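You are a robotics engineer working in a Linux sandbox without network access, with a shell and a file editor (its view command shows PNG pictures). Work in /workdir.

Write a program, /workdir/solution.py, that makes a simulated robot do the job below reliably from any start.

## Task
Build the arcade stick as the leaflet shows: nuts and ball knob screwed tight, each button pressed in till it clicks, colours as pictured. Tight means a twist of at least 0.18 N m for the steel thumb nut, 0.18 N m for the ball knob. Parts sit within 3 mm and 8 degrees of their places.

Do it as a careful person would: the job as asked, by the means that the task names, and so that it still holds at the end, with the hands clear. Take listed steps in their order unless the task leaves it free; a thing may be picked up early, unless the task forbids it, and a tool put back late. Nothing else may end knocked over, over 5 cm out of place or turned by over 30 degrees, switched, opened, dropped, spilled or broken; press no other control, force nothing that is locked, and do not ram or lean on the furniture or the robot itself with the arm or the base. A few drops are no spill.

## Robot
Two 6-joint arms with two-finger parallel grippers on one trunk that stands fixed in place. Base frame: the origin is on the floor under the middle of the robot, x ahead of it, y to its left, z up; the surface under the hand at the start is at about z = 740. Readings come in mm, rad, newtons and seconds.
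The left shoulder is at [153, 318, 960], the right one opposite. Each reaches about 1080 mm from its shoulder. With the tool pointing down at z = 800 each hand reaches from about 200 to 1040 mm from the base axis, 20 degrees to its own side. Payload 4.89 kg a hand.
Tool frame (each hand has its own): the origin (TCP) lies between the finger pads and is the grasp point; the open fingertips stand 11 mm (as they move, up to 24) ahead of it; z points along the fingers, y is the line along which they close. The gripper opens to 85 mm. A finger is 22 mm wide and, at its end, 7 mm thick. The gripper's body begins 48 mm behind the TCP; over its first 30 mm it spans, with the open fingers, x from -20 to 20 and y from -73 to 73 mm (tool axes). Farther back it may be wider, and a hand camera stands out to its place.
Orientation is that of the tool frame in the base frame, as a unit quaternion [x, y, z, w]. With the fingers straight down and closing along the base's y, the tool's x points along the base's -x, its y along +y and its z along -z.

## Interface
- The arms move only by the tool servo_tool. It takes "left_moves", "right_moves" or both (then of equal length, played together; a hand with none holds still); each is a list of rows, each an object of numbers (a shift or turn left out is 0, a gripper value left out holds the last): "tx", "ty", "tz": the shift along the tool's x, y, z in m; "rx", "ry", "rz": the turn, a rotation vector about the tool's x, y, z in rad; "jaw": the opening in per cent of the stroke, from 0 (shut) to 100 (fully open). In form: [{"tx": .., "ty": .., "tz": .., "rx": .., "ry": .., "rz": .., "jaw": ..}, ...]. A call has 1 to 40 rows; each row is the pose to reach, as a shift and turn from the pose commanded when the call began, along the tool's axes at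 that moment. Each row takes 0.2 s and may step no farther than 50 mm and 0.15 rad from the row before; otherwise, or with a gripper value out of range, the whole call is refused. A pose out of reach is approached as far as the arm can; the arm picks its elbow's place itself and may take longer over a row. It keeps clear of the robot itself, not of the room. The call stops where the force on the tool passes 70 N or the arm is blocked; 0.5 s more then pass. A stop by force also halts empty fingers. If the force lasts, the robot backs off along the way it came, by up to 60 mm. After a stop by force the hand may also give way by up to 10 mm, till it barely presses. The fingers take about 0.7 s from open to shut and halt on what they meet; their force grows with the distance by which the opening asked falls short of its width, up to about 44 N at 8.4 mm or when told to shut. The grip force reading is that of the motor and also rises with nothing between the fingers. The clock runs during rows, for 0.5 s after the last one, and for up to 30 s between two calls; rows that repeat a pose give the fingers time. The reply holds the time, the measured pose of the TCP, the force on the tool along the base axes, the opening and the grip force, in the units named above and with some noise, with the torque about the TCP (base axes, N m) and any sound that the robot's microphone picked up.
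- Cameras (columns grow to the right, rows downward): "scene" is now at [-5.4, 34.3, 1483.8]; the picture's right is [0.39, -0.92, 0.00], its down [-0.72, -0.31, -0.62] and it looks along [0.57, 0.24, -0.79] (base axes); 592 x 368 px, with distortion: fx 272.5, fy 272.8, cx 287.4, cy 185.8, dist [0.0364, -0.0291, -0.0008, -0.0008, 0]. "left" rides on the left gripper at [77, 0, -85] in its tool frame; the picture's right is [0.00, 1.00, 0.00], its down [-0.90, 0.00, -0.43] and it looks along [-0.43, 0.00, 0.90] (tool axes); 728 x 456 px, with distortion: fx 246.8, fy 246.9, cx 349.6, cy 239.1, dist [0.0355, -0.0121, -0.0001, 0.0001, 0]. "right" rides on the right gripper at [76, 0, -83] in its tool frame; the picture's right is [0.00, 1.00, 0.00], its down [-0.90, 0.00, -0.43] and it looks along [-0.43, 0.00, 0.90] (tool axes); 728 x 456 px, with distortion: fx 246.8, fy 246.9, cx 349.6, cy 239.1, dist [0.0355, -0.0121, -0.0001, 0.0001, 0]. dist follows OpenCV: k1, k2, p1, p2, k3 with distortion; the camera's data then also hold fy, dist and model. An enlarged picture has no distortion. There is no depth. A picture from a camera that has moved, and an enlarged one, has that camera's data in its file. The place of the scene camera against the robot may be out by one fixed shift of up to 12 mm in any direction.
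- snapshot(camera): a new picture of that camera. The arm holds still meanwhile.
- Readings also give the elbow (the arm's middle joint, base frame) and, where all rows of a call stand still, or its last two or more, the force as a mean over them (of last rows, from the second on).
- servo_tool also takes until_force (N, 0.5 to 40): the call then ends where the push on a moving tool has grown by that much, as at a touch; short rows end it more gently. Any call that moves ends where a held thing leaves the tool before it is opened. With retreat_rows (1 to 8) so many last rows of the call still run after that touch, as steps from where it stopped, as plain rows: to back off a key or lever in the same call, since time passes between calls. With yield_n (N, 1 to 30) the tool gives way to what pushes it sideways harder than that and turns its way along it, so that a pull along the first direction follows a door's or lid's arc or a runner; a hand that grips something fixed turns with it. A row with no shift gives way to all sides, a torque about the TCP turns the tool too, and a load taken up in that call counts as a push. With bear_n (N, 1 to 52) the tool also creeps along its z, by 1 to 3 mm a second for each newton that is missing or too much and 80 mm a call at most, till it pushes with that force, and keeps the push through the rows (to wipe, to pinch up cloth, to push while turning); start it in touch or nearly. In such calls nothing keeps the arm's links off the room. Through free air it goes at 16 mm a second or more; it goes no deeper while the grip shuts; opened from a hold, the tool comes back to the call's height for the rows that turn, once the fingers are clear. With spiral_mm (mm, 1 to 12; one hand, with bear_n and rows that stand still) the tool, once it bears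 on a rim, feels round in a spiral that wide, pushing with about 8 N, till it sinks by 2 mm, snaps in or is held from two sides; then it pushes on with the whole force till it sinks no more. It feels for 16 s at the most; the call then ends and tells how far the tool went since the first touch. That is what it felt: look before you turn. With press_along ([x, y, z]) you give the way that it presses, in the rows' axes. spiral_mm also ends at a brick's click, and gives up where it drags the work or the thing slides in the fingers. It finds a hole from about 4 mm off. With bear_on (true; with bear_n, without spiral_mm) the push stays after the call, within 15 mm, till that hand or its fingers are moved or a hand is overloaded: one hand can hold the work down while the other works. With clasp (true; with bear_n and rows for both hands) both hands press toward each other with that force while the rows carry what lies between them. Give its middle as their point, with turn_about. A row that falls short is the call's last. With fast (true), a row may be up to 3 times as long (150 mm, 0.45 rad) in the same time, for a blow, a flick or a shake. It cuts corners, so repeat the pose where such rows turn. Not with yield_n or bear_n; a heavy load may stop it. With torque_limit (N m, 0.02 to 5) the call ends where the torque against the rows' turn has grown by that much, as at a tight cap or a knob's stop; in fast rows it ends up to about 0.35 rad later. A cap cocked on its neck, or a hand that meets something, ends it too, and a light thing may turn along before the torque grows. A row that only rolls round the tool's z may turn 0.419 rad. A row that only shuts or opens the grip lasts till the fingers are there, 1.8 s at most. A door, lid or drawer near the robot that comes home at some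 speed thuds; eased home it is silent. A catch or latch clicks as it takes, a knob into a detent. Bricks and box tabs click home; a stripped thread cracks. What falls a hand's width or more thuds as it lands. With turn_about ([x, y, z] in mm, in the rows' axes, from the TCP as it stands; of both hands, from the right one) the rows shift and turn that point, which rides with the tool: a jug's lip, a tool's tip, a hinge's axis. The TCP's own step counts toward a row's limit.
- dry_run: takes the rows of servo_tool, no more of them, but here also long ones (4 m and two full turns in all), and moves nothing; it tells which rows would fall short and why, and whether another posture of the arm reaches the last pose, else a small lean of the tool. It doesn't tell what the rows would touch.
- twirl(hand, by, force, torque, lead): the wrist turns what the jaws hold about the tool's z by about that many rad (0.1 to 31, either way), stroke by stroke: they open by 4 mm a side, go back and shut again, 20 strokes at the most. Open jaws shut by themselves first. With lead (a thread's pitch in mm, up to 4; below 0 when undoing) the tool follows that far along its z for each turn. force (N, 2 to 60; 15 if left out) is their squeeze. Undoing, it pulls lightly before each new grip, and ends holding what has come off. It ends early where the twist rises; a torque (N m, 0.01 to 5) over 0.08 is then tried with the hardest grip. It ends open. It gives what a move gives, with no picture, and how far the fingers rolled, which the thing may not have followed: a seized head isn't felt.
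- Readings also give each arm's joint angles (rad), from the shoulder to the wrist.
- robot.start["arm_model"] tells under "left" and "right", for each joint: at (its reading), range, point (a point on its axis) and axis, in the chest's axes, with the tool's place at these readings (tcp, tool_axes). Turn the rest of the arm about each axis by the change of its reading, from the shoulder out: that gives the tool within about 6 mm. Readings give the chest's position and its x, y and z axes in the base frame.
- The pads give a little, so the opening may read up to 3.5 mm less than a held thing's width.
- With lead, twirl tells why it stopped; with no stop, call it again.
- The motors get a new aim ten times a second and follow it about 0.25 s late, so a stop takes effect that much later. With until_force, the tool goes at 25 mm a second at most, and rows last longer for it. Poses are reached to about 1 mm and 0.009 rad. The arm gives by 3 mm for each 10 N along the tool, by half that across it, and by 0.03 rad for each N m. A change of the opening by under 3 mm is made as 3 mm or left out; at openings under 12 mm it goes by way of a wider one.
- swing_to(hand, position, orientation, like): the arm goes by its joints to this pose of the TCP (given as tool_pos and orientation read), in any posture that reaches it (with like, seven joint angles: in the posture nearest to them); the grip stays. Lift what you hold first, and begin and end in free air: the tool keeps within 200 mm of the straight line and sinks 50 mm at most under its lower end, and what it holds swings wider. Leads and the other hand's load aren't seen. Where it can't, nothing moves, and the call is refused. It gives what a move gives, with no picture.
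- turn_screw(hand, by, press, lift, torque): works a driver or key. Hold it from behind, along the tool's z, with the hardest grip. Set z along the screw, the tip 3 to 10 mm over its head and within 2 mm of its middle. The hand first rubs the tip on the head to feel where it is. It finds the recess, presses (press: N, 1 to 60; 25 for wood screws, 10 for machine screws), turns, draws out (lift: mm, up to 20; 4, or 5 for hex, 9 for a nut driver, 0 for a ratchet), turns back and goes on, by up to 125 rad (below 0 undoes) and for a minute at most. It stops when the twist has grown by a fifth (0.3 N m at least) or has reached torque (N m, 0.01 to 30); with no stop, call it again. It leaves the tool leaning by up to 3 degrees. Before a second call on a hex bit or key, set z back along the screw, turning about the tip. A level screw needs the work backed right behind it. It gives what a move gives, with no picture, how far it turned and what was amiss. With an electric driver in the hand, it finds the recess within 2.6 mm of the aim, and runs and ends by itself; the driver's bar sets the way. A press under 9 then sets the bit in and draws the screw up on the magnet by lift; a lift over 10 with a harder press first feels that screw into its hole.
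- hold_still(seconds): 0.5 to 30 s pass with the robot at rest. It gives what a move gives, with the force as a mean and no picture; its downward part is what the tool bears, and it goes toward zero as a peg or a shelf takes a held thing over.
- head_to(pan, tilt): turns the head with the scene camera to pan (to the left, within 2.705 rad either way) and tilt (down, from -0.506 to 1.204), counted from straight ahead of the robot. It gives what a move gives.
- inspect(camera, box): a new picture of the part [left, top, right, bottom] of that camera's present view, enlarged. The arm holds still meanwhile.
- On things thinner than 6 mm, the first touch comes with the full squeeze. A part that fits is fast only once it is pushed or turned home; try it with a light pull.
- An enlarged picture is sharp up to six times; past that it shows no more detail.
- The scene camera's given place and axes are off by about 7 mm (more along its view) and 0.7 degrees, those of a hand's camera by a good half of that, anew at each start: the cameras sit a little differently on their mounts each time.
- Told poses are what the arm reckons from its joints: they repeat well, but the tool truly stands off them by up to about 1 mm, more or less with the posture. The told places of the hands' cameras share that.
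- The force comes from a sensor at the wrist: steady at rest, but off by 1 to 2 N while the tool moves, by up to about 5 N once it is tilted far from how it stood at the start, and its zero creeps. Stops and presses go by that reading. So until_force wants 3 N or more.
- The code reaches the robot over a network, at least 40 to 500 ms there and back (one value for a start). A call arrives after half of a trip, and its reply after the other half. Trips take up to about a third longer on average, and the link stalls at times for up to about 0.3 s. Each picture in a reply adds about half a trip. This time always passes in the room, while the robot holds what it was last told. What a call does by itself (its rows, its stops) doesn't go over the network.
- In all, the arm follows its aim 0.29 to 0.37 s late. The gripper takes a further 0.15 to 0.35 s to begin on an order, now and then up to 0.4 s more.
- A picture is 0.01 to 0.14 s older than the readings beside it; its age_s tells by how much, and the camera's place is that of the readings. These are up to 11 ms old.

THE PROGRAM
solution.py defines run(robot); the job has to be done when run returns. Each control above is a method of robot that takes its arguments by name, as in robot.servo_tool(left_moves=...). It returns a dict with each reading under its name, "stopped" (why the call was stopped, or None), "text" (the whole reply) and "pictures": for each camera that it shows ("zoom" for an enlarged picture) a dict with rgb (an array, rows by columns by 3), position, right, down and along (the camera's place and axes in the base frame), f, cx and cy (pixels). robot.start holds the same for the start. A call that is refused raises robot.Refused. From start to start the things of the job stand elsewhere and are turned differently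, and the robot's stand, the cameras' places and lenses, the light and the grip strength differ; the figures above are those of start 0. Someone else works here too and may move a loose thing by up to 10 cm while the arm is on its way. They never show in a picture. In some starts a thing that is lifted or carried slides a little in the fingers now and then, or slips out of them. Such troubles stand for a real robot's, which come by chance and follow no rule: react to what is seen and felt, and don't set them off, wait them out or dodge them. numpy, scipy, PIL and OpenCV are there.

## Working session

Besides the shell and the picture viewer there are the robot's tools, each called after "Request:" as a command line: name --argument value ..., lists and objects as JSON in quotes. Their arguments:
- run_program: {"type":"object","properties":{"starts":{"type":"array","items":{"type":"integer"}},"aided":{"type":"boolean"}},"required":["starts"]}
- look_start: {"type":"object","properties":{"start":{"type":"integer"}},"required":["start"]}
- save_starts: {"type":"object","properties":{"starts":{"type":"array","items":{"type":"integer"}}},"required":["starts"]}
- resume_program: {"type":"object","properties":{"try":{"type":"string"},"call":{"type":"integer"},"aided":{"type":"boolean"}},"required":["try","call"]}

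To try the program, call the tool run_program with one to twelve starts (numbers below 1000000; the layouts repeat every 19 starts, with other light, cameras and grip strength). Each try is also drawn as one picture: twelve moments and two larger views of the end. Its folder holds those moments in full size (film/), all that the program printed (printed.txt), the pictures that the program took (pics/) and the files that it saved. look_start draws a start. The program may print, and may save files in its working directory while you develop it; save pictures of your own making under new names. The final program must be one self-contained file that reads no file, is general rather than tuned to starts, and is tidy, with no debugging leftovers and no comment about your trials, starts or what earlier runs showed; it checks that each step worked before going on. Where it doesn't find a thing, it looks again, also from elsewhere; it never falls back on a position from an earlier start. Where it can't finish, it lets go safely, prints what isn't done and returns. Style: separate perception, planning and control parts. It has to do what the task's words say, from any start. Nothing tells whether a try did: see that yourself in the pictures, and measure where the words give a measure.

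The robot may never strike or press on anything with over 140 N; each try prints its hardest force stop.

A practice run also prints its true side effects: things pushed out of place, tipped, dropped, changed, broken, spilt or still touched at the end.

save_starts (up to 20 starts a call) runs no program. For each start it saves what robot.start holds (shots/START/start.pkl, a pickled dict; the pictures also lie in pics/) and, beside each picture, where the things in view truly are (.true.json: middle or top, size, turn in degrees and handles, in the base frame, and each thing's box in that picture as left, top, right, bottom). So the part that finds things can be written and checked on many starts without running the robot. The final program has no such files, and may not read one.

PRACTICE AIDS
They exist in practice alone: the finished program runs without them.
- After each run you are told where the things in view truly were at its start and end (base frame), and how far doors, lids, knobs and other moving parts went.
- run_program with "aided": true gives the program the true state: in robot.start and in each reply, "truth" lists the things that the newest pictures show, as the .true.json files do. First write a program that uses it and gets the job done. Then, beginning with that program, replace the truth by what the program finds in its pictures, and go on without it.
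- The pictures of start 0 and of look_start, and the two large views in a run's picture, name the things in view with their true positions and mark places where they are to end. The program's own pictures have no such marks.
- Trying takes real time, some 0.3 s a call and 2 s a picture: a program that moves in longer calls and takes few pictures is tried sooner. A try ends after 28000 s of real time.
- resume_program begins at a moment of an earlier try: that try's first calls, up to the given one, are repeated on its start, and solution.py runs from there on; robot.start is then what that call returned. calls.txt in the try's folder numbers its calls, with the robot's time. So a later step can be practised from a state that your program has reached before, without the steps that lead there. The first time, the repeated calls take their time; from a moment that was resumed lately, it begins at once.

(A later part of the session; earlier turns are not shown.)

Request:
run_program --starts '[1004,1003,46,31]' --aided true

```text
start 1004: the program ran to its end; ended at 957 s after 466 calls; force stops 0; side effects: none; picture: runs/021_start1004/film.png
truly, at the start (base frame, mm): arcade stick case middle [653.0, 338.0, 781.0], turned 167.0 degrees; lever unit middle [746.0, 735.0, 776.0], turned 3.0 degrees; shaft sleeve middle [822.0, 713.0, 755.0], turned -65.0 degrees; dust washer middle [771.0, 569.0, 765.0], turned -90.0 degrees; steel thumb nut middle [703.0, 616.0, 759.0], turned -125.0 degrees; steel thumb nut middle [648.0, 506.0, 759.0], turned -129.0 degrees; ball knob middle [876.0, 627.0, 768.0], turned -25.0 degrees; blue arcade button middle [696.0, 175.0, 766.0], turned 28.0 degrees; red arcade button middle [973.0, -11.0, 754.0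], turned -77.0 degrees; yellow arcade button middle [837.0, -130.0, 754.0], turned -5.0 degrees; green arcade button middle [624.0, -41.0, 754.0], turned 35.0 degrees; green arcade button middle [858.0, 28.0, 766.0], turned 33.0 degrees; yellow arcade button middle [897.0, 290.0, 766.0], turned -177.0 degrees; red arcade button middle [807.0, 90.0, 766.0], turned 155.0 degrees; blue arcade button middle [877.0, -72.0, 766.0], turned 111.0 degrees; small white button middle [693.0, -25.0, 766.0], turned -60.0 degrees
truly, at the end (base frame, mm): arcade stick case middle [654.0, 338.0, 781.0], turned 167.0 degrees; lever unit middle [746.0, 735.0, 776.0], turned 3.0 degrees; shaft sleeve middle [822.0, 713.0, 755.0], turned -65.0 degrees; dust washer middle [771.0, 569.0, 765.0], turned -90.0 degrees; steel thumb nut middle [703.0, 616.0, 759.0], turned -125.0 degrees; steel thumb nut middle [648.0, 506.0, 759.0], turned -129.0 degrees; ball knob middle [876.0, 627.0, 768.0], turned -25.0 degrees; blue arcade button middle [656.0, 333.0, 793.0], turned 44.0 degrees; red arcade button middle [588.0, 384.0, 791.0], turned 15.0 degrees; yellow arcade button middle [628.0, 375.0, 792.0], turned 100.0 degrees; green arcade button middle [671.0, 377.0, 794.0], turned 143.0 degrees; green arcade button middle [535.0, 356.0, 789.0], turned -87.0 degrees; yellow arcade button middle [574.0, 341.0, 790.0], turned 139.0 degrees; red arcade button middle [613.0, 331.0, 792.0], turned 69.0 degrees; blue arcade button middle [550.0, 400.0, 789.0], turned 110.0 degrees; small white button middle [562.0, 292.0, 790.0], turned -137.0 degrees
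[121 s c63 p22] PRINT white button: FORCED
[124 s c65 p23] PRINT white button: FORCED
[173 s c85 p26] PRINT white button: it is not as it was seen
[182 s c89 p28] PRINT white button: FORCED
[395 s c196 p43] PRINT red button: FORCED
[397 s c198 p44] PRINT red button: FORCED
[574 s c279 p55] PRINT green button: FORCED
[577 s c281 p56] PRINT green button: FORCED
[749 s c362 p67] PRINT yellow button: FORCED
[875 s c425 p77] PRINT blue button: FORCED
[956 s c466 p82] PRINT end 11

start 1003: the program ran to its end; ended at 928 s after 469 calls; force stops 0; side effects: none; picture: runs/021_start1003/film.png
truly, at the start (base frame, mm): arcade stick case middle [542.0, 405.0, 779.0], turned 176.0 degrees; lever unit middle [563.0, 590.0, 782.0], turned -126.0 degrees; shaft sleeve middle [843.0, 689.0, 767.0], turned 93.0 degrees; dust washer middle [721.0, 569.0, 765.0], turned -90.0 degrees; steel thumb nut middle [842.0, 350.0, 759.0], turned -97.0 degrees; steel thumb nut middle [719.0, 394.0, 759.0], turned -63.0 degrees; ball knob middle [721.0, 711.0, 756.0], turned 169.0 degrees; blue arcade button middle [687.0, 186.0, 766.0], turned 20.0 degrees; red arcade button middle [692.0, 80.0, 766.0], turned -88.0 degrees; yellow arcade button middle [874.0, -136.0, 754.0], turned -86.0 degrees; green arcade button middle [649.0, -155.0, 754.0], turned -35.0 degrees; green arcade button middle [827.0, 120.0, 766.0], turned -35.0 degrees; yellow arcade button middle [576.0, -45.0, 754.0], turned -14.0 degrees; red arcade button middle [555.0, 64.0, 754.0], turned 164.0 degrees; blue arcade button middle [566.0, 128.0, 759.0], turned -141.0 degrees; small white button middle [541.0, 220.0, 754.0], turned -151.0 degrees
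truly, at the end (base frame, mm): arcade stick case middle [542.0, 405.0, 779.0], turned 176.0 degrees; lever unit middle [565.0, 584.0, 782.0], turned -124.0 degrees; dust washer middle [721.0, 569.0, 765.0], turned -90.0 degrees; steel thumb nut middle [842.0, 350.0, 759.0], turned -97.0 degrees; steel thumb nut middle [719.0, 394.0, 759.0], turned -63.0 degrees; ball knob middle [721.0, 711.0, 756.0], turned 169.0 degrees; blue arcade button middle [545.0, 401.0, 791.0], turned 53.0 degrees; red arcade button middle [470.0, 441.0, 787.0], turned 107.0 degrees; yellow arcade button middle [462.0, 395.0, 787.0], turned 168.0 degrees; green arcade button middle [422.0, 404.0, 785.0], turned -125.0 degrees; green arcade button middle [552.0, 447.0, 791.0], turned 86.0 degrees; yellow arcade button middle [511.0, 438.0, 789.0], turned 90.0 degrees; red arcade button middle [503.0, 392.0, 789.0], turned 90.0 degrees; blue arcade button middle [429.0, 450.0, 785.0], turned 30.0 degrees; small white button middle [500.0, 342.0, 789.0], turned 121.0 degrees; small white button middle [418.0, 348.0, 785.0], turned 110.0 degrees
[118 s c61 p21] PRINT white button: FORCED
[120 s c63 p22] PRINT white button: FORCED
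[284 s c146 p34] PRINT blue button: it is not as it was seen
[287 s c148 p35] PRINT blue button: FORCED
[328 s c174 p40] PRINT red button: FORCED
[331 s c176 p41] PRINT red button: FORCED
[415 s c218 p47] PRINT yellow button: FORCED
[419 s c220 p48] PRINT yellow button: FORCED
[510 s c264 p54] PRINT green button: FORCED
[514 s c266 p55] PRINT green button: FORCED
[928 s c469 p80] PRINT end 11

start 46: the program ran to its end; ended at 943 s after 461 calls; force stops 0; side effects: none; picture: runs/021_start46/film.png
truly, at the start (base frame, mm): arcade stick case middle [761.0, 344.0, 785.0], turned -90.0 degrees; lever unit middle [930.0, 603.0, 788.0], turned -95.0 degrees; shaft sleeve middle [889.0, 761.0, 755.0], turned 75.0 degrees; dust washer middle [771.0, 619.0, 765.0], turned -90.0 degrees; steel thumb nut middle [873.0, 728.0, 759.0], turned -117.0 degrees; steel thumb nut middle [898.0, 419.0, 759.0], turned 125.0 degrees; ball knob middle [777.0, 805.0, 756.0], turned -74.0 degrees; blue arcade button middle [617.0, 91.0, 754.0], turned -119.0 degrees; red arcade button middle [910.0, 45.0, 766.0], turned 151.0 degrees; yellow arcade button middle [671.0, 122.0, 766.0], turned -176.0 degrees; green arcade button middle [867.0, -37.0, 766.0], turned -80.0 degrees; green arcade button middle [613.0, 331.0, 756.0], turned -88.0 degrees; yellow arcade button middle [748.0, -79.0, 754.0], turned -61.0 degrees; red arcade button middle [698.0, 170.0, 766.0], turned -91.0 degrees; blue arcade button middle [616.0, 261.0, 759.0], turned -112.0 degrees; small white button middle [781.0, 179.0, 766.0], turned 175.0 degrees
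truly, at the end (base frame, mm): arcade stick case middle [762.0, 344.0, 785.0], turned -90.0 degrees; lever unit middle [930.0, 603.0, 788.0], turned -95.0 degrees; dust washer middle [771.0, 619.0, 765.0], turned -90.0 degrees; steel thumb nut middle [898.0, 419.0, 759.0], turned 125.0 degrees; ball knob middle [777.0, 805.0, 756.0], turned -74.0 degrees; blue arcade button middle [726.0, 229.0, 797.0], turned 164.0 degrees; red arcade button middle [732.0, 270.0, 797.0], turned 103.0 degrees; yellow arcade button middle [732.0, 311.0, 797.0], turned -162.0 degrees; green arcade button middle [720.0, 352.0, 797.0], turned -170.0 degrees; green arcade button middle [772.0, 225.0, 797.0], turned -165.0 degrees; yellow arcade button middle [778.0, 266.0, 797.0], turned -76.0 degrees; red arcade button middle [778.0, 307.0, 797.0], turned 124.0 degrees; blue arcade button middle [766.0, 348.0, 797.0], turned -101.0 degrees; small white button middle [828.0, 225.0, 797.0], turned 39.0 degrees; small white button middle [828.0, 307.0, 797.0], turned -20.0 degrees; small white button middle [828.0, 266.0, 797.0], turned 103.0 degrees
[77 s c35 p16] PRINT white button: FORCED
[81 s c37 p17] PRINT white button: FORCED
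[307 s c146 p32] PRINT blue button: FORCED
[430 s c213 p43] PRINT yellow button: FORCED
[433 s c215 p44] PRINT yellow button: FORCED
[523 s c257 p50] PRINT green button: FORCED
[781 s c380 p67] PRINT red button: FORCED
[943 s c461 p77] PRINT end 11

start 31: the program ran to its end; ended at 784 s after 421 calls; force stops 0; side effects: none; picture: runs/021_start31/film.png
truly, at the start (base frame, mm): arcade stick case middle [649.0, 345.0, 781.0], turned 29.0 degrees; lever unit middle [902.0, 776.0, 776.0], turned -167.0 degrees; shaft sleeve middle [843.0, 634.0, 767.0], turned 1.0 degrees; dust washer middle [771.0, 619.0, 765.0], turned -90.0 degrees; steel thumb nut middle [680.0, 560.0, 759.0], turned -22.0 degrees; steel thumb nut middle [898.0, 519.0, 759.0], turned -127.0 degrees; ball knob middle [642.0, 571.0, 768.0], turned -109.0 degrees; blue arcade button middle [802.0, -73.0, 754.0], turned 84.0 degrees; red arcade button middle [601.0, 136.0, 754.0], turned 38.0 degrees; yellow arcade button middle [700.0, 27.0, 766.0], turned 146.0 degrees; green arcade button middle [839.0, 6.0, 766.0], turned -166.0 degrees; green arcade button middle [958.0, 26.0, 754.0], turned 95.0 degrees; yellow arcade button middle [890.0, 279.0, 766.0], turned -19.0 degrees; red arcade button middle [784.0, 146.0, 766.0], turned -55.0 degrees; blue arcade button middle [619.0, -1.0, 756.0], turned 125.0 degrees; small white button middle [696.0, 159.0, 766.0], turned -169.0 degrees
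truly, at the end (base frame, mm): arcade stick case middle [647.0, 345.0, 781.0], turned 30.0 degrees; lever unit middle [902.0, 776.0, 776.0], turned -167.0 degrees; shaft sleeve middle [843.0, 635.0, 767.0], turned 1.0 degrees; dust washer middle [771.0, 620.0, 765.0], turned -90.0 degrees; steel thumb nut middle [680.0, 560.0, 759.0], turned -22.0 degrees; steel thumb nut middle [898.0, 520.0, 759.0], turned -127.0 degrees; ball knob middle [642.0, 571.0, 768.0], turned -109.0 degrees; blue arcade button middle [641.0, 346.0, 793.0], turned 127.0 degrees; red arcade button middle [671.0, 377.0, 794.0], turned 146.0 degrees; yellow arcade button middle [690.0, 335.0, 795.0], turned 131.0 degrees; green arcade button middle [660.0, 304.0, 794.0], turned -139.0 degrees; green arcade button middle [745.0, 412.0, 798.0], turned -142.0 degrees; yellow arcade button middle [706.0, 397.0, 796.0], turned -1.0 degrees; red arcade button middle [726.0, 355.0, 797.0], turned 81.0 degrees; blue arcade button middle [764.0, 370.0, 799.0], turned -144.0 degrees; small white button middle [646.0, 421.0, 793.0], turned -19.0 degrees
[126 s c62 p20] PRINT white button: FORCED
[129 s c64 p21] PRINT white button: FORCED
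[288 s c146 p32] PRINT blue button: FORCED
[291 s c148 p33] PRINT blue button: FORCED
[401 s c211 p43] PRINT yellow button: FORCED
[440 s c237 p48] PRINT green button: FORCED
[442 s c239 p49] PRINT green button: FORCED
[783 s c421 p73] PRINT end 11
```

```bash
cd /workdir && cat build.sh && ls runs | tail -20 && wc -l src/*
```

```text
#!/bin/bash
# ./build.sh [dev files...]  -> solution.py
cd /workdir; cat src/*.py > solution.py; for f in "$@"; do cat devsrc/$f.py >> solution.py; done; python3 -m py_compile solution.py && wc -l solution.py
016_start44
016_start46
017_start1000
017_start1001
017_start1002
017_start1003
017_start1004
017_start1005
017_start1006
017_start1007
017_start1008
017_start1009
017_start1010
017_start1011
019_start1009
020_start1009
021_start1003
021_start1004
021_start31
021_start46
   129 src/00_head.py
   275 src/10_shapes.py
   170 src/20_fit.py
   107 src/24_layout.py
   411 src/26_parts.py
   422 src/30_plan.py
   113 src/40_arm.py
   537 src/50_job.py
  2164 total
```

```bash
cd /workdir && cat src/00_head.py src/30_plan.py
```

```text
"""Builds the arcade stick that the leaflet shows.

Lengths are in mm, angles in rad, poses are 4x4 matrices in the robot's base frame.
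The file has five parts: geometry helpers, the product, perception, planning and control, and the job itself.
"""
import copy
from contextlib import suppress
from dataclasses import dataclass, replace
from functools import lru_cache
from itertools import islice

import cv2
import numpy as np
from scipy.optimize import least_squares
from scipy.spatial import cKDTree
from scipy.spatial.transform import Rotation

# ======================================================================================================================
# Geometry helpers
# ======================================================================================================================

EX, EY, UP = np.eye(3)
DEG = np.pi / 180


class Trouble(Exception):
    """A step did not go as planned, and may be tried again."""


class Lost(Exception):
    """A step cannot be done."""


def unit(v):
    v = np.asarray(v, float)
    return v / np.maximum(np.linalg.norm(v, axis=-1, keepdims=True), 1e-12)


def norm(v):
    return np.sqrt(np.einsum("...i,...i", v, v))


def angle(a, b):
    return float(np.arccos(np.clip(unit(a) @ unit(b), -1, 1)))


def turn(rotvec):
    return Rotation.from_rotvec(np.array(rotvec, float)).as_matrix()


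def rotvec_of(matrix):
    return Rotation.from_matrix(matrix[:3, :3]).as_rotvec()


def pose(position=(0, 0, 0), rotation=np.eye(3)):
    result = np.eye(4)
    result[:3, :3], result[:3, 3] = rotation, position
    return result


def inverse(frame):
    return pose(-frame[:3, 3] @ frame[:3, :3], frame[:3, :3].T)


def apply(frame, points):
    return np.asarray(points, float) @ frame[:3, :3].T + frame[:3, 3]


def shifted(frame, shift):
    """The pose moved by a shift given in the base frame."""
    return pose(frame[:3, 3] + shift, frame[:3, :3])


def along(frame, distance):
    """The pose moved along its own z axis."""
    return shifted(frame, frame[:3, 2] * distance)


def turned_about(frame, rotvec, point):
    rotation = turn(rotvec)
    return pose(point + rotation @ (frame[:3, 3] - point), rotation @ frame[:3, :3])


def swing(a, b):
    """Rotation vector of the shortest turn from direction a to direction b."""
    axis = np.cross(a, b)
    if norm(axis) < 1e-9:
        axis = np.cross(a, EX if abs(a[0]) < 0.9 else EY)
    return unit(axis) * angle(a, b)


def heading(yaw, tilt=np.pi / 2):
    """The direction that leans by tilt from the vertical towards yaw."""
    return np.array([np.sin(tilt) * np.cos(yaw), np.sin(tilt) * np.sin(yaw), np.cos(tilt)])


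def yaw_of(frame):
    return float(np.arctan2(frame[1, 0], frame[0, 0]))


def level(position, yaw=0.0):
    return pose(position, turn(UP * yaw))


def wrapped(radians):
    return (radians + np.pi) % (2 * np.pi) - np.pi


def box_surface(low, high, spacing):
    """Points spread over the faces of an axis-parallel box."""
    ticks = [np.linspace(a, b, int(np.ceil((b - a) / spacing)) + 1) for a, b in zip(low, high)]
    grid = np.stack(np.meshgrid(*ticks), -1).reshape(-1, 3)
    return grid[(np.isclose(grid, low) | np.isclose(grid, high)).any(1)]


def box_distance(points, low, high):
    gap = np.maximum(np.asarray(low) - points, points - np.asarray(high))
    return norm(np.maximum(gap, 0)) + np.minimum(gap.max(-1), 0)


def behind_box(points, eye, low, high):
    """Which points are hidden from the eye by an axis-parallel box."""
    ray = eye - points
    ray[np.abs(ray) < 1e-9] = 1e-9
    a, b = (np.asarray(low) - points) / ray, (np.asarray(high) - points) / ray
    enter, leave = np.minimum(a, b).max(1), np.maximum(a, b).min(1)
    return (enter < leave) & (leave > 0) & (enter < 1)


# ======================================================================================================================
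# Planning: what the arm can reach, what is in its way, and the poses to look, take and put from
# ======================================================================================================================

DOWN = np.diag([-1.0, 1.0, -1.0])
CAMERA = np.array([77.0, 0, -85])
LOOK = np.array([-np.sin(8 * DEG), 0, np.cos(8 * DEG)])
APPROACH, RELEASE, STRAY, STEEPEST = 50.0, 6.0, 2.0, 62 * DEG


def tool_axes(yaw, lean=np.zeros(3)):
    """Fingers down, the camera on the side away from yaw, and then leant by a rotation vector."""
    return turn(lean) @ turn(UP * yaw) @ DOWN


def yaw_and_lean(tool):
    lean = swing(-UP, tool[:3, 2])
    return yaw_of(turn(-lean) @ tool[:3, :3] @ DOWN), lean


def leg(start, goal, long_way=False, step=45.0, turn_step=0.125):
    """Evenly spaced poses from just after start up to goal."""
    (yaw0, lean0), (yaw1, lean1) = yaw_and_lean(start), yaw_and_lean(goal)
    spin = wrapped(yaw1 - yaw0)
    spin -= long_way * np.sign(spin) * 2 * np.pi
    shift = goal[:3, 3] - start[:3, 3]
    count = int(max(1, np.ceil(norm(shift) / step), np.ceil((abs(spin) + norm(lean1 - lean0)) / turn_step)))
    return [pose(start[:3, 3] + shift * s, tool_axes(yaw0 + spin * s, lean0 + (lean1 - lean0) * s)) for s in np.arange(1, count + 1) / count]


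@lru_cache(maxsize=200)
def hand_points(opening):
    """Points on the hand in the tool frame, and the room that each of them needs."""
    fingers = np.vstack([box_surface(low, high, 6 if i < 4 else 10) for i, (low, high) in enumerate(finger_boxes(opening))])
    bulk = np.vstack([box_surface(low, high, 20) for low, high in (
        ((-20, -73, -100), (20, 73, -42)), ((-55, -17, -120), (-30, 17, -83)), ((30, -15, -115), (97, 15, -83)))])
    return np.vstack([fingers, bulk]), np.concatenate([np.zeros(len(fingers)), np.full(len(bulk), 5.0)])


@lru_cache(maxsize=None)
def ways_to_hold(kind, hold, put_tilt):
    """The ways the pads can hold a part and still put it down at that tilt or, with None, fit it.

    For each attitude of the part in the fingers: the prices of the spots on the pads, and the part's poses in the tool frame.
    """
    tip, (points, needs), ways = fingertip(hold.width), hand_points(hold.width), []
    side = UP * np.linspace(-hold.span, hold.span, 7)[:, None]
    if hold.endwise:
        attitudes = [(turn(EX * 90 * DEG), 0.0)] * (put_tilt == side_tilt(kind))
    elif put_tilt is None:
        attitudes = [(DOWN, 0.0)]
    else:
        attitudes = [(turn(EY * pitch * DEG) @ DOWN, (pitch - np.copysign(put_tilt, pitch)) * DEG) for pitch in range(-180, 181, 10)]
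    for rotation, lean in (attitude for attitude in attitudes if abs(attitude[1]) < STEEPEST):
        up, spots = turn(EY * lean) @ -UP, []
        for share, aside in ((share, aside) for share in np.linspace(1, -0.2, 7) for aside in (range(-8, 9, 2) if rotation[0, 2] else (0,))):
            contact = np.array([aside, 0, tip - share * hold.depth])
            frame = pose(contact - rotation[:, 2] * hold.height, rotation)
            x, _, z = (contact + side @ rotation.T).T
            inset = np.sort(np.clip(np.minimum(11 - abs(x), tip - z), 0, 4.5))[-3:].mean()
            footroom = 9 if put_tilt is None else (points @ up - needs).min() - (apply(frame, kind.shape.hull) @ up).min()
            if inset > 1.1 and footroom > 0.25:
                price = 0.5 * (4.5 - inset) + 0.3 * (1 - share) + 0.03 * abs(aside) + 0.4 * max(1 - footroom / 2, 0)
                spots.append((price + 3 * (1 - np.cos(lean)) + 0.5 * hold.endwise, frame))
        if spots:
            ways.append([np.array(column) for column in zip(*spots)])
    return ways


def side_tilt(kind):
    """The tilt in degrees at which a part lies on its side."""
    return next((tilt for tilt in stable_tilts(kind) if 75 < tilt < 100), 90)


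def better_tilts(thing):
    """The tilts to put a part down at, in groups from the most to the least helpful. From near them it tips into place by itself."""
    kind, tilt = thing.kind, thing.tilt / DEG
    on_side = (side_tilt(kind),) + (104,) * (tilt > 115 and kind is not BALL)
    return [(0, 15)] * (tilt < 125) + [on_side] * (tilt > 40 and kind is not WASHER) + [(180,)] * (tilt > 170)


class Kinematics:
    """An arm whose shoulder turns about the vertical and carries a plane two-link chain with an offset wrist."""

    ELBOW_RANGE, TWIST_LIMIT = (0.25, 2.83), 2.97
    RADII = np.array([40, 44, 46, 48, 46, 46, 52, 48, 52, 50, 48, 48, 48, 50, 52, 70, 70]) + 12.0

    def __init__(self, model, chest):
        points, axes = np.array(model["point"]) + chest, np.array(model["axis"])
        self.shoulder = points[0]
        self.upper_offset, self.fore_offset, self.hand_offset = (points[[1, 4, 5]] - self.shoulder) @ axes[1]
        self.upper, self.fore = norm(np.cross(points[3] - points[1], axes[1])), norm(points[4] - points[3])
        self.link = abs((points[6] - points[5]) @ axes[5])
        self.hand = abs((np.array(model["tcp"]) + chest - points[5]) @ axes[6])
        self.rest = pose(self.shoulder + [340, np.copysign(90, self.shoulder[1]), 150], DOWN)

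    def solve(self, tools, margin=0.0):
        """For each tool pose: whether it is in reach, the last joint's angle, and the centres of spheres that cover the arm."""
        tcp, x, y, z = (tools[:, :3, i] for i in (3, 0, 1, 2))
        hub = tcp - self.hand * z
        out = hub - self.shoulder
        bearing = np.arctan2(out[:, 1], out[:, 0]) - np.arcsin(np.clip(self.hand_offset / norm(out[:, :2]), -1, 1))
        ahead = np.stack([np.cos(bearing), np.sin(bearing), 0 * bearing], 1)
        side = np.cross(UP, ahead)
        link = unit(np.cross(z, side))
        inner = hub - self.link * link
        reach, rise = ((inner - self.shoulder) * ahead).sum(1), inner[:, 2] - self.shoulder[2]
        bend = np.arccos(np.clip((reach ** 2 + rise ** 2 - self.upper ** 2 - self.fore ** 2) / (2 * self.upper * self.fore), -1, 1))
        lift = np.arctan2(reach, rise) - np.arctan2(self.fore * np.sin(bend), self.upper + self.fore * np.cos(bend))
        twist = np.arctan2(-(y * link).sum(1), -(x * link).sum(1))
        elbow = self.shoulder + self.upper * (np.sin(lift)[:, None] * ahead + np.cos(lift)[:, None] * UP) + self.fore_offset * side
        wrist = inner + (self.fore_offset - self.hand_offset) * side
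        forearm = [wrist + (elbow - wrist) * share for share in (0.15, 0.3, 0.45, 0.6, 0.8)]
        centres = np.stack([tcp - z * back for back in (115, 150, 190, 242, 280)]
                           + [(hub + inner) / 2, inner, (inner + wrist) / 2, wrist, wrist + 0.2 * (wrist - inner)] + forearm
                           + [elbow, elbow + (self.upper_offset - self.fore_offset) * side], 1)
        ends = np.stack([tcp + 85 * x - 99 * z, tcp - 60 * z, tcp], 1)
        folded = (norm(ends[:, :, None] - centres[:, None, 8:]) - self.RADII[8:] < np.array([[20], [60], [40]]) + 60 * margin).any((1, 2))
        folded |= (bend > self.ELBOW_RANGE[1] - margin) | (norm((tcp - self.shoulder)[:, :2]) < 245 + 100 * margin)
        reached = ((bend > self.ELBOW_RANGE[0] + margin) & (abs(twist) < self.TWIST_LIMIT - margin)
                   & (reach > 50 + 200 * margin) & (abs((z * side).sum(1)) < 0.94 - margin / 2) & (z[:, 2] < -0.25) & ~folded)
        return reached, twist, centres


class Room:
    """What stands on and around the table. The fixed things are measured from the middle of the board."""

    WALL_AHEAD, WALL_LEFT = 380.0, 580.0
    SILL, CLUTTER, LIP = ((330, -410, 810), (500, 320, 870)), ((-400, -1500, 700), (400, -570, 800)), ((-412, -1500, 700), (-396, 600, 755))
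    LEAFLET_FOOT, LEAFLET_DEPTH, LEAFLET_TOP = (172.0, 0, -7.5), 165.0, 262.0
    GROUND_GIVE = 1.5

    def __init__(self, board, case):
        self.board, self.case = board, case
        self.leaflet, self.leaflet_doubt = board @ pose(self.LEAFLET_FOOT), np.array([25.0, 100.0])
        self.loose, self.fitted = [], []

    def on_board(self, points):
        """The points as measured from the middle of the board, with their true heights."""
        return apply(inverse(self.board), points) + UP * self.board[2, 3]

    def ground(self, points):
        local = self.on_board(points)
        return np.where((abs(local[..., :2]) < BOARD.box[1, :2]).all(-1), BOARD_Z, TABLE_Z)

    def on_panel(self, point):
        local = apply(inverse(self.case), point)
        return bool(box_distance(local[:2], *CASE.box[:, :2]) < 4 and local[2] > -15)

    def ground_distance(self, points):
        return np.minimum(points[..., 2] - TABLE_Z, box_distance(apply(inverse(self.board), points), BOARD.box[0] - 50 * UP, BOARD.box[1]))

    def leaflet_distance(self, points):
        x, y, z = np.moveaxis(apply(inverse(self.leaflet), points), -1, 0)
        face = (x + self.leaflet_doubt[0]) * SHEET_ON_FOOT[0, 2] + z * SHEET_ON_FOOT[2, 2]
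        return np.max([face, abs(y) - SHEET.box[1, 1] - self.leaflet_doubt[1], z - self.LEAFLET_TOP], 0)

    def leaflet_points(self):
        """Points that fill the space of the leaflet and its prop."""
        slope = SHEET_ON_FOOT[0, 0] / SHEET_ON_FOOT[2, 0]
        return apply(self.leaflet, [(x, y, z) for z in np.linspace(-5, self.LEAFLET_TOP, 12) for x in (slope * z, self.LEAFLET_DEPTH)
                                    for y in np.linspace(-1, 1, 9) * SHEET.box[1, 1]])

    def case_solids(self):
        return ([(CASE, self.case)] + [(STUD, self.case @ pose((*stud, 0))) for stud in STUDS]
                + [(place.kind.shape, self.case @ place.frame) for place in self.fitted])

    def distance(self, points, ignore=None, horizon=30.0, ground=True):
        """How far each point is from the nearest solid, up to a horizon."""
        flat = points.reshape(-1, 3)
        local = self.on_board(flat)
        gaps = np.min([self.leaflet_distance(flat), self.WALL_AHEAD - local[:, 0], self.WALL_LEFT - local[:, 1]]
                      + [box_distance(local, *box) for box in (self.SILL, self.CLUTTER, self.LIP)]
                      + [self.ground_distance(flat) + self.GROUND_GIVE] * ground, 0)
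        low = np.flatnonzero(flat[:, 2] < self.case[2, 3] + 80 + horizon)
        for shape, frame in self.case_solids() + [(t.kind.shape, t.frame) for t in self.loose if t is not ignore]:
            near = low[norm(flat[low] - frame[:3, 3]) < np.hypot(shape.radius, shape.height) + horizon]
            if len(near):
                gaps[near] = np.minimum(gaps[near], shape.distance(apply(inverse(frame), flat[near])))
        return np.minimum(gaps, horizon).reshape(points.shape[:-1])

    def screen(self):
        """The case as something that blocks the view."""
        return self.case, CASE.box - [15 * UP, UP]

    def hides(self, points, eye):
        frame, box = self.screen()
        return behind_box(apply(inverse(frame), points), apply(inverse(frame), eye), *box)


@dataclass
class Grip:
    """A way to take a part: the tool's pose and the opening on the way there, and the tilt to put it down at if it cannot be fitted so."""
    tool: np.ndarray
    hold: Hold
    opening: float
    cost: float
    put_tilt: float = None


class Planner:
< truncated lines 331-342 >
...d is not None:
            points, needs = np.vstack([points, apply(load.frame, load.kind.shape.hull)]), np.pad(needs, (0, len(load.kind.shape.hull)))
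        if reached.any():
            world = points @ tools[reached, :3, :3].transpose(0, 2, 1) + tools[reached, None, :3, 3]
            gaps[reached] = np.minimum((self.room.distance(world, ignore) - needs).min(1),
                                       (self.room.distance(centres[reached], ignore, 110) - self.kinematics.RADII).min(1))
        return gaps

    def effort(self, start, tools):
        """A rough measure of the time from one pose to others, with a fine for poses like those that the hand failed to get to."""
        tools = np.asarray(tools)
        twists = self.kinematics.solve(np.concatenate([[start], tools]))[1]
        fines = sum(2.0 * (norm(tools[:, :3, 3] - miss[:3, 3]) < 70) * ((tools[:, :3, :3] * miss[:3, :3]).sum((1, 2)) > 2.8) for miss in self.misses)
        return norm(tools[:, :3, 3] - start[:3, 3]) / 2000 + abs(twists[1:] - twists[0]) / 12 + fines

    def ways_over(self, start, goal):
        """Lists of stops that lead from start to goal, ever higher."""
        yield [start, goal]
        top, centre = max(start[2, 3], goal[2, 3]), self.kinematics.shoulder + 430 * EX
        for rise, pull in ((0, 0), (30, 0), (70, 0), (130, 0), (70, 120), (150, 120), (230, 0), (230, 200)):
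            yield [start] + [shifted(end, UP * (top + rise - end[2, 3]) + pull * unit((centre - end[:3, 3]) * [1, 1, 0])) for end in (start, goal)] + [goal]

    def ways_round(self, start, goal, load):
        """Lists of stops that carry a part low around the case and in over a near edge, so that it keeps away from the open holes."""
        case, half = self.room.case, CASE.box[1, :2] + load.kind.shape.radius + 30
        first, last = (apply(inverse(case) @ end, load.middle)[:2] for end in (start, goal))
        corners = half * np.array([(1, 1), (-1, 1), (-1, -1), (1, -1)])
        rounds = [[]] + [[corner] for corner in corners] + [[corners[i], corners[(i + way) % 4]] for i in range(4) for way in (1, -1)]
        doors = [np.where(np.arange(2) == axis, side * half, last) for axis in (0, 1) for side in (-1, 1)]
        paths = [np.array([first, *via, door]) for door in doors for via in rounds]
        paths = [path for path in paths if all(box_distance(np.linspace(a, b, 30)[3:], -half, half).min() > min(-15, box_distance(a, -half, half))
                                               for a, b in zip(path, path[1:]))]
        for path in sorted(paths, key=lambda path: norm(np.diff(path, axis=0)).sum() + 6 * norm(path[-1] - last))[:4]:
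            turning = np.argmax(norm(np.diff(path, axis=0)))
            low = [pose([*apply(case, [*point, 0])[:2], start[2, 3]], (start if i < turning else goal)[:3, :3]) for i, point in enumerate(path[1:])]
            yield [start, *low, shifted(low[-1], UP * max(goal[2, 3] - start[2, 3], 0)), goal]

    def route(self, start, goal, opening, load=None):
        """Poses that lead from start to goal, as low and as straight as the room allows."""
        ends = np.clip(self.clearance([start, goal], opening, load, margin=-0.1), -8, None)
        onto_panel = load is not None and self.room.on_panel(goal[:3, 3]) and not self.room.on_panel(start[:3, 3])
        for stops in [*(self.ways_round(start, goal, load) if onto_panel else ()), *self.ways_over(start, goal)]:
            for long_way in (False, True):
                legs = [(a, b, long_way and not np.allclose(a[:3, :3], b[:3, :3]))
                        for a, b in zip(stops, stops[1:]) if not np.allclose(a, b, atol=1e-3)] or [(start, goal, False)]
                fine = np.array([p for a, b, way in legs for p in leg(a, b, way, 20)])
                reached, twists, _ = self.kinematics.solve(np.concatenate([[start], fine]))
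                if not reached[1:].all() or (abs(np.diff(twists)) > 0.6).any():
                    continue
                wanted = np.min([np.full(len(fine), 16)] + [gap + 0.2 * norm(fine[:, :3, 3] - end[:3, 3]) for gap, end in zip(ends, (start, goal))], 0)
                if (self.clearance(fine, opening, load, margin=0) > wanted - 0.5).all():
                    return [p for a, b, way in legs for p in leg(a, b, way)]
        raise Trouble("there is no clear path for the hand")

    def viewpoint(self, start, target, distance, sight=UP, yaw=None, opening=60):
        """A tool pose whose camera sees the target from about that direction, and with about that yaw."""
        base = swing(UP, sight)
        leans = [np.zeros(3)] + [heading(a * np.pi / 4) * tilt * DEG for tilt in (13, 26, 40) for a in range(8)]
        yaws = np.arange(12) * np.pi / 6 + (yaw_and_lean(start)[0] if yaw is None else yaw)
        rotations = np.array([turn(base) @ turn(lean) for lean in leans])[:, None] @ np.array([tool_axes(y) for y in yaws])
        rotations = rotations.reshape(-1, 3, 3)
        tools = np.array([pose(target - rotation @ (CAMERA + distance * LOOK), rotation) for rotation in rotations])
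        costs = np.repeat(norm(np.array(leans)), len(yaws)) * 2 + self.effort(start, tools)
        if yaw is not None:
            costs += np.tile(abs(wrapped(yaws - yaw)), len(leans))
        for batch in np.array_split(np.argsort(costs), 10):
            for tool in tools[batch][self.clearance(tools[batch], opening) > 20]:
                if not self.room.hides(target[None], apply(tool, CAMERA))[0]:
                    return tool
        raise Trouble("there is no place to look from")

    def rough_grips(self, start, thing, put_tilt, least):
        """For each way to turn the hand, the spot on the pads that best keeps the fingertips that far off what lies around."""
        kind, axis = thing.kind, thing.frame[:3, 2]
        base = pose(thing.frame[:3, 3], turn(swing(UP, axis)) @ turn(UP * (np.arctan2(axis[1], axis[0]) if thing.tilt > DEG else yaw_of(thing.frame))))
        spins = np.array([base @ level((0, 0, 0), a * np.pi / 12) for a in range(24)])
        for hold in kind.holds[:1] if put_tilt is None else kind.holds:
            tips = np.vstack([box_surface([*low[:2], high[2] - 8], high, 11) for low, high in finger_boxes(hold.width + 4)[:2]])
            for prices, frames in ways_to_hold(kind, hold, put_tilt):
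                tools = spins[:, None] @ np.linalg.inv(frames)
                tools = tools[(tools[:, 0, 2, 2] < -np.cos(STEEPEST)) & self.kinematics.solve(tools[:, 0], 0.12)[0]]
                if len(tools):
                    gaps = self.room.distance(tips @ tools[..., :3, :3].swapaxes(-1, -2) + tools[..., None, :3, 3], thing).min(-1)
                    costs = prices + 1.5 * np.maximum(1 - gaps / 7, 0) + 99 * (gaps <= least)
                    efforts = self.effort(start, tools[:, 0]) + 3 * (1 + tools[:, 0, 2, 2])
                    yield from (Grip(tools[i, j], hold, hold.width, costs[i, j] + efforts[i], put_tilt)
                                for i, j in enumerate(costs.argmin(1)) if costs[i, j] < 99)

    def with_opening(self, grip, thing, least):
        """The grip with the opening that best gets the fingers down past the part and what lies around it, or None."""
        tight = self.clearance([grip.tool], grip.hold.width + 4, ignore=thing)[0]
        if tight <= least or self.clearance([grip.tool], grip.hold.width + 4)[0] < 0:
            return None
        path = [along(grip.tool, -back) for back in (0, 10, 25, APPROACH)]
        strays = [shifted(grip.tool, STRAY * heading(yaw * DEG)) for yaw in range(0, 360, 90)]
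        hidden = self.room.hides(thing.middle[None] - 8 * UP * (not self.room.on_panel(thing.middle)), apply(path[-1], CAMERA))[0]
        options = []
        for spare, price in ((16, 0), (8, 0.3), (4.5, 0.9)):
            gap, stray_gap = self.clearance(path + strays, grip.hold.width + spare, ignore=thing).reshape(2, -1).min(1)
            if gap > least:
                fine = 0.8 * (stray_gap <= least) + max(min(tight, 7) - gap, 0) / 5
                options.append(replace(grip, opening=grip.hold.width + spare, cost=grip.cost + price + hidden + fine))
                if stray_gap > least:
                    break
        return min(options, key=lambda option: option.cost, default=None)

    def grips(self, start, thing, put_tilts):
        """The best few ways to take a part that is to be put down at one of these tilts or, with None, to be fitted."""
        found, least = [], 0.1 + Room.GROUND_GIVE * (not self.room.on_panel(thing.middle))
        options = [replace(grip, cost=grip.cost + 0.4 * rank) for rank, tilt in enumerate(put_tilts) for grip in self.rough_grips(start, thing, tilt, least)]
        for rough in sorted(options, key=lambda grip: grip.cost)[:500]:
            if len(found) >= 6 and rough.cost > found[5].cost:
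                break
            grip = self.with_opening(rough, thing, least)
            if grip is not None:
                found = sorted(found + [grip], key=lambda grip: grip.cost)
        return found[:6]

    def pick(self, start, thing, place):
        """How to take a part: so that it can be fitted in its place at once, or else so that it can be put down in a better way."""
        if thing.tilt < (DEG if thing.kind is BALL else 30 * DEG):
            for grip in self.grips(start, thing, [None]):
                if self.seat(grip.tool, held(thing, grip.tool), grip.hold, place) is not None:
                    return grip
        return self.pick_to_move(start, thing)

    def pick_to_move(self, start, thing):
        """How to take a part so that it can be put down on a free spot, and as near to upright as may be."""
        for tilts in better_tilts(thing):
            for grip in self.grips(start, thing, tilts):
                if next(self.put_poses(grip.tool, gripped(thing, grip.tool, grip.hold), grip.hold, grip.put_tilt, thing), None) is not None:
                    return grip
        raise Trouble(f"the {thing.kind.name} lies where the fingers cannot take it")

    def spots(self, kind, near, ignore):
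        """Free level spots that are handy for the arm, the best first."""
        local = np.stack(np.meshgrid(np.arange(-260, 131, 20.0), np.arange(-440, 441, 20.0), [0.0]), -1).reshape(-1, 3)
        points = apply(self.room.board, local)
        points[:, 2] = self.room.ground(points)
        gaps = self.room.distance(points + 15 * UP, ignore, 160, ground=False) - kind.shape.radius
        steps = abs(box_distance(local[:, :2], *BOARD.box[:, :2])) - min(kind.shape.radius, 32)
        reach = norm((points - self.kinematics.shoulder)[:, :2])
        costs = np.maximum(abs(reach - 560) - 110, 0) / 150 + norm(points - near) / 600 - np.minimum(gaps, 90) / 60 - np.minimum(steps, 45) / 60
        return points[[i for i in np.argsort(costs) if gaps[i] > 25 and steps[i] > 8]]

    def put_poses(self, start, load, hold, tilt, ignore=None, least=Room.GROUND_GIVE):
        """Tool poses that lay the held part on a free spot at that tilt, with that least gap to the hand, the best first."""
        rotations = np.array(lying([tilt], 12, range(0, 360, 15)))
        rotations = rotations[(rotations @ load.frame[:3, :3].T)[:, 2, 2] < -np.cos(STEEPEST + 8 * DEG)]
        for spot in self.spots(load.kind, start[:3, 3], ignore)[:60:5] if len(rotations) else ():
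            tools = np.array([laid(load.kind.shape, rotation, spot) for rotation in rotations]) @ inverse(load.frame)
            gaps = np.min([self.clearance(tools, hold.width, ignore=ignore)]
                          + [self.clearance([along(tool, -back) for tool in tools], hold.width + 14, ignore=ignore) for back in (0, APPROACH)], 0)
            order = np.argsort(self.effort(start, tools) + 3 * (1 + tools[:, 2, 2]) + np.clip(1 - gaps / 10, 0, 2))
            order = order[gaps[order] > least]
            headings = np.unique(rotations[order, :, 2].round(2) + 0.0, axis=0, return_index=True)[1]
            yield from tools[order[np.sort(headings)]]

    def is_handy(self, tool, load):
        """Whether a part that is let go from this pose can be taken on from there: on its side, it must point a way the hand can lean."""
        thing = Thing(load.kind, tool @ load.frame)
        if abs(thing.frame[2, 2]) > 0.7:
            return True
        spot = np.append(thing.middle[:2], self.room.ground(thing.middle))
        thing.frame = laid(load.kind.shape, turn(swing(UP, unit(thing.frame[:3, 2] * [1, 1, 0]))), spot)
        return any(grip.cost < 3.5 for grip in self.grips(tool, thing, (0, 15)))

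    def seat(self, start, load, hold, place, keep_yaw=False):
        """The tool pose that has the held part as deep in its place as the fingers can go, or None."""
        goal = self.room.case @ place.frame
        spins = np.array([0, np.pi]) if place.kind is LEVER else yaw_of(inverse(goal) @ start @ load.frame) + np.arange(24) * np.pi / 12
        tools = np.array([goal @ level((0, 0, 0), spin) @ inverse(load.frame) for spin in spins])
        if keep_yaw:
            tools = tools[[np.argmax(tools[:, :3, 0] @ start[:3, 0])]]
        rises = np.arange(0, place.caught - place.z - 1, 1.5)
        options = np.array([shifted(tool, goal[:3, 2] * rise) for tool in tools for rise in rises])
        above = self.clearance([shifted(tool, goal[:3, 2] * (place.entry - place.z + 25)) for tool in tools], hold.width, margin=0.12 * (not keep_yaw))
        gaps = np.minimum(self.clearance(options, hold.width + RELEASE, margin=0.12 * (not keep_yaw)), np.repeat(above, len(rises)))
        off_panel = norm(apply(inverse(self.room.case), options[:, :3, 3] + options[:, :3, 0] * CAMERA[0])[:, :2])
        costs = np.tile(rises, len(tools)) / 8 + 1.5 * np.clip(1 - gaps / 4, 0, 1) + self.effort(start, options) + off_panel / 300
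        return options[np.argmin(costs + 99 * (gaps < 1))] if gaps.max() >= 1 else None

    def around(self, start, place):
        """A tool pose that has the fingers around a part in its place."""
        hold = place.kind.holds[0]
        tool = self.seat(start, Thing(place.kind, ways_to_hold(place.kind, hold, None)[0][1][0]), hold, place)
        if tool is None:
            raise Trouble("the fingers cannot get to its place")
        return tool


def laid(shape, rotation, spot):
    """The pose of a shape that lies on level ground with its middle over that spot."""
    return pose(spot - rotation @ shape.middle - UP * ((shape.hull - shape.middle) @ rotation[2]).min(), rotation)


def held(thing, tool):
    """A part as it sits in the fingers."""
    return Thing(thing.kind, inverse(tool) @ thing.frame)


def gripped(thing, tool, hold):
    """A part as it sits in the fingers once the pads have centred and squared it."""
    frame = held(thing, tool).frame
    contact = apply(frame, UP * hold.height)
    if thing.kind is not BALL:
        frame = turned_about(frame, swing(frame[:3, 2], frame[:3, 2] * ([0, 1, 0] if hold.endwise else [1, 0, 1])), contact)
    return Thing(thing.kind, shifted(frame, -contact[1] * EY))
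```

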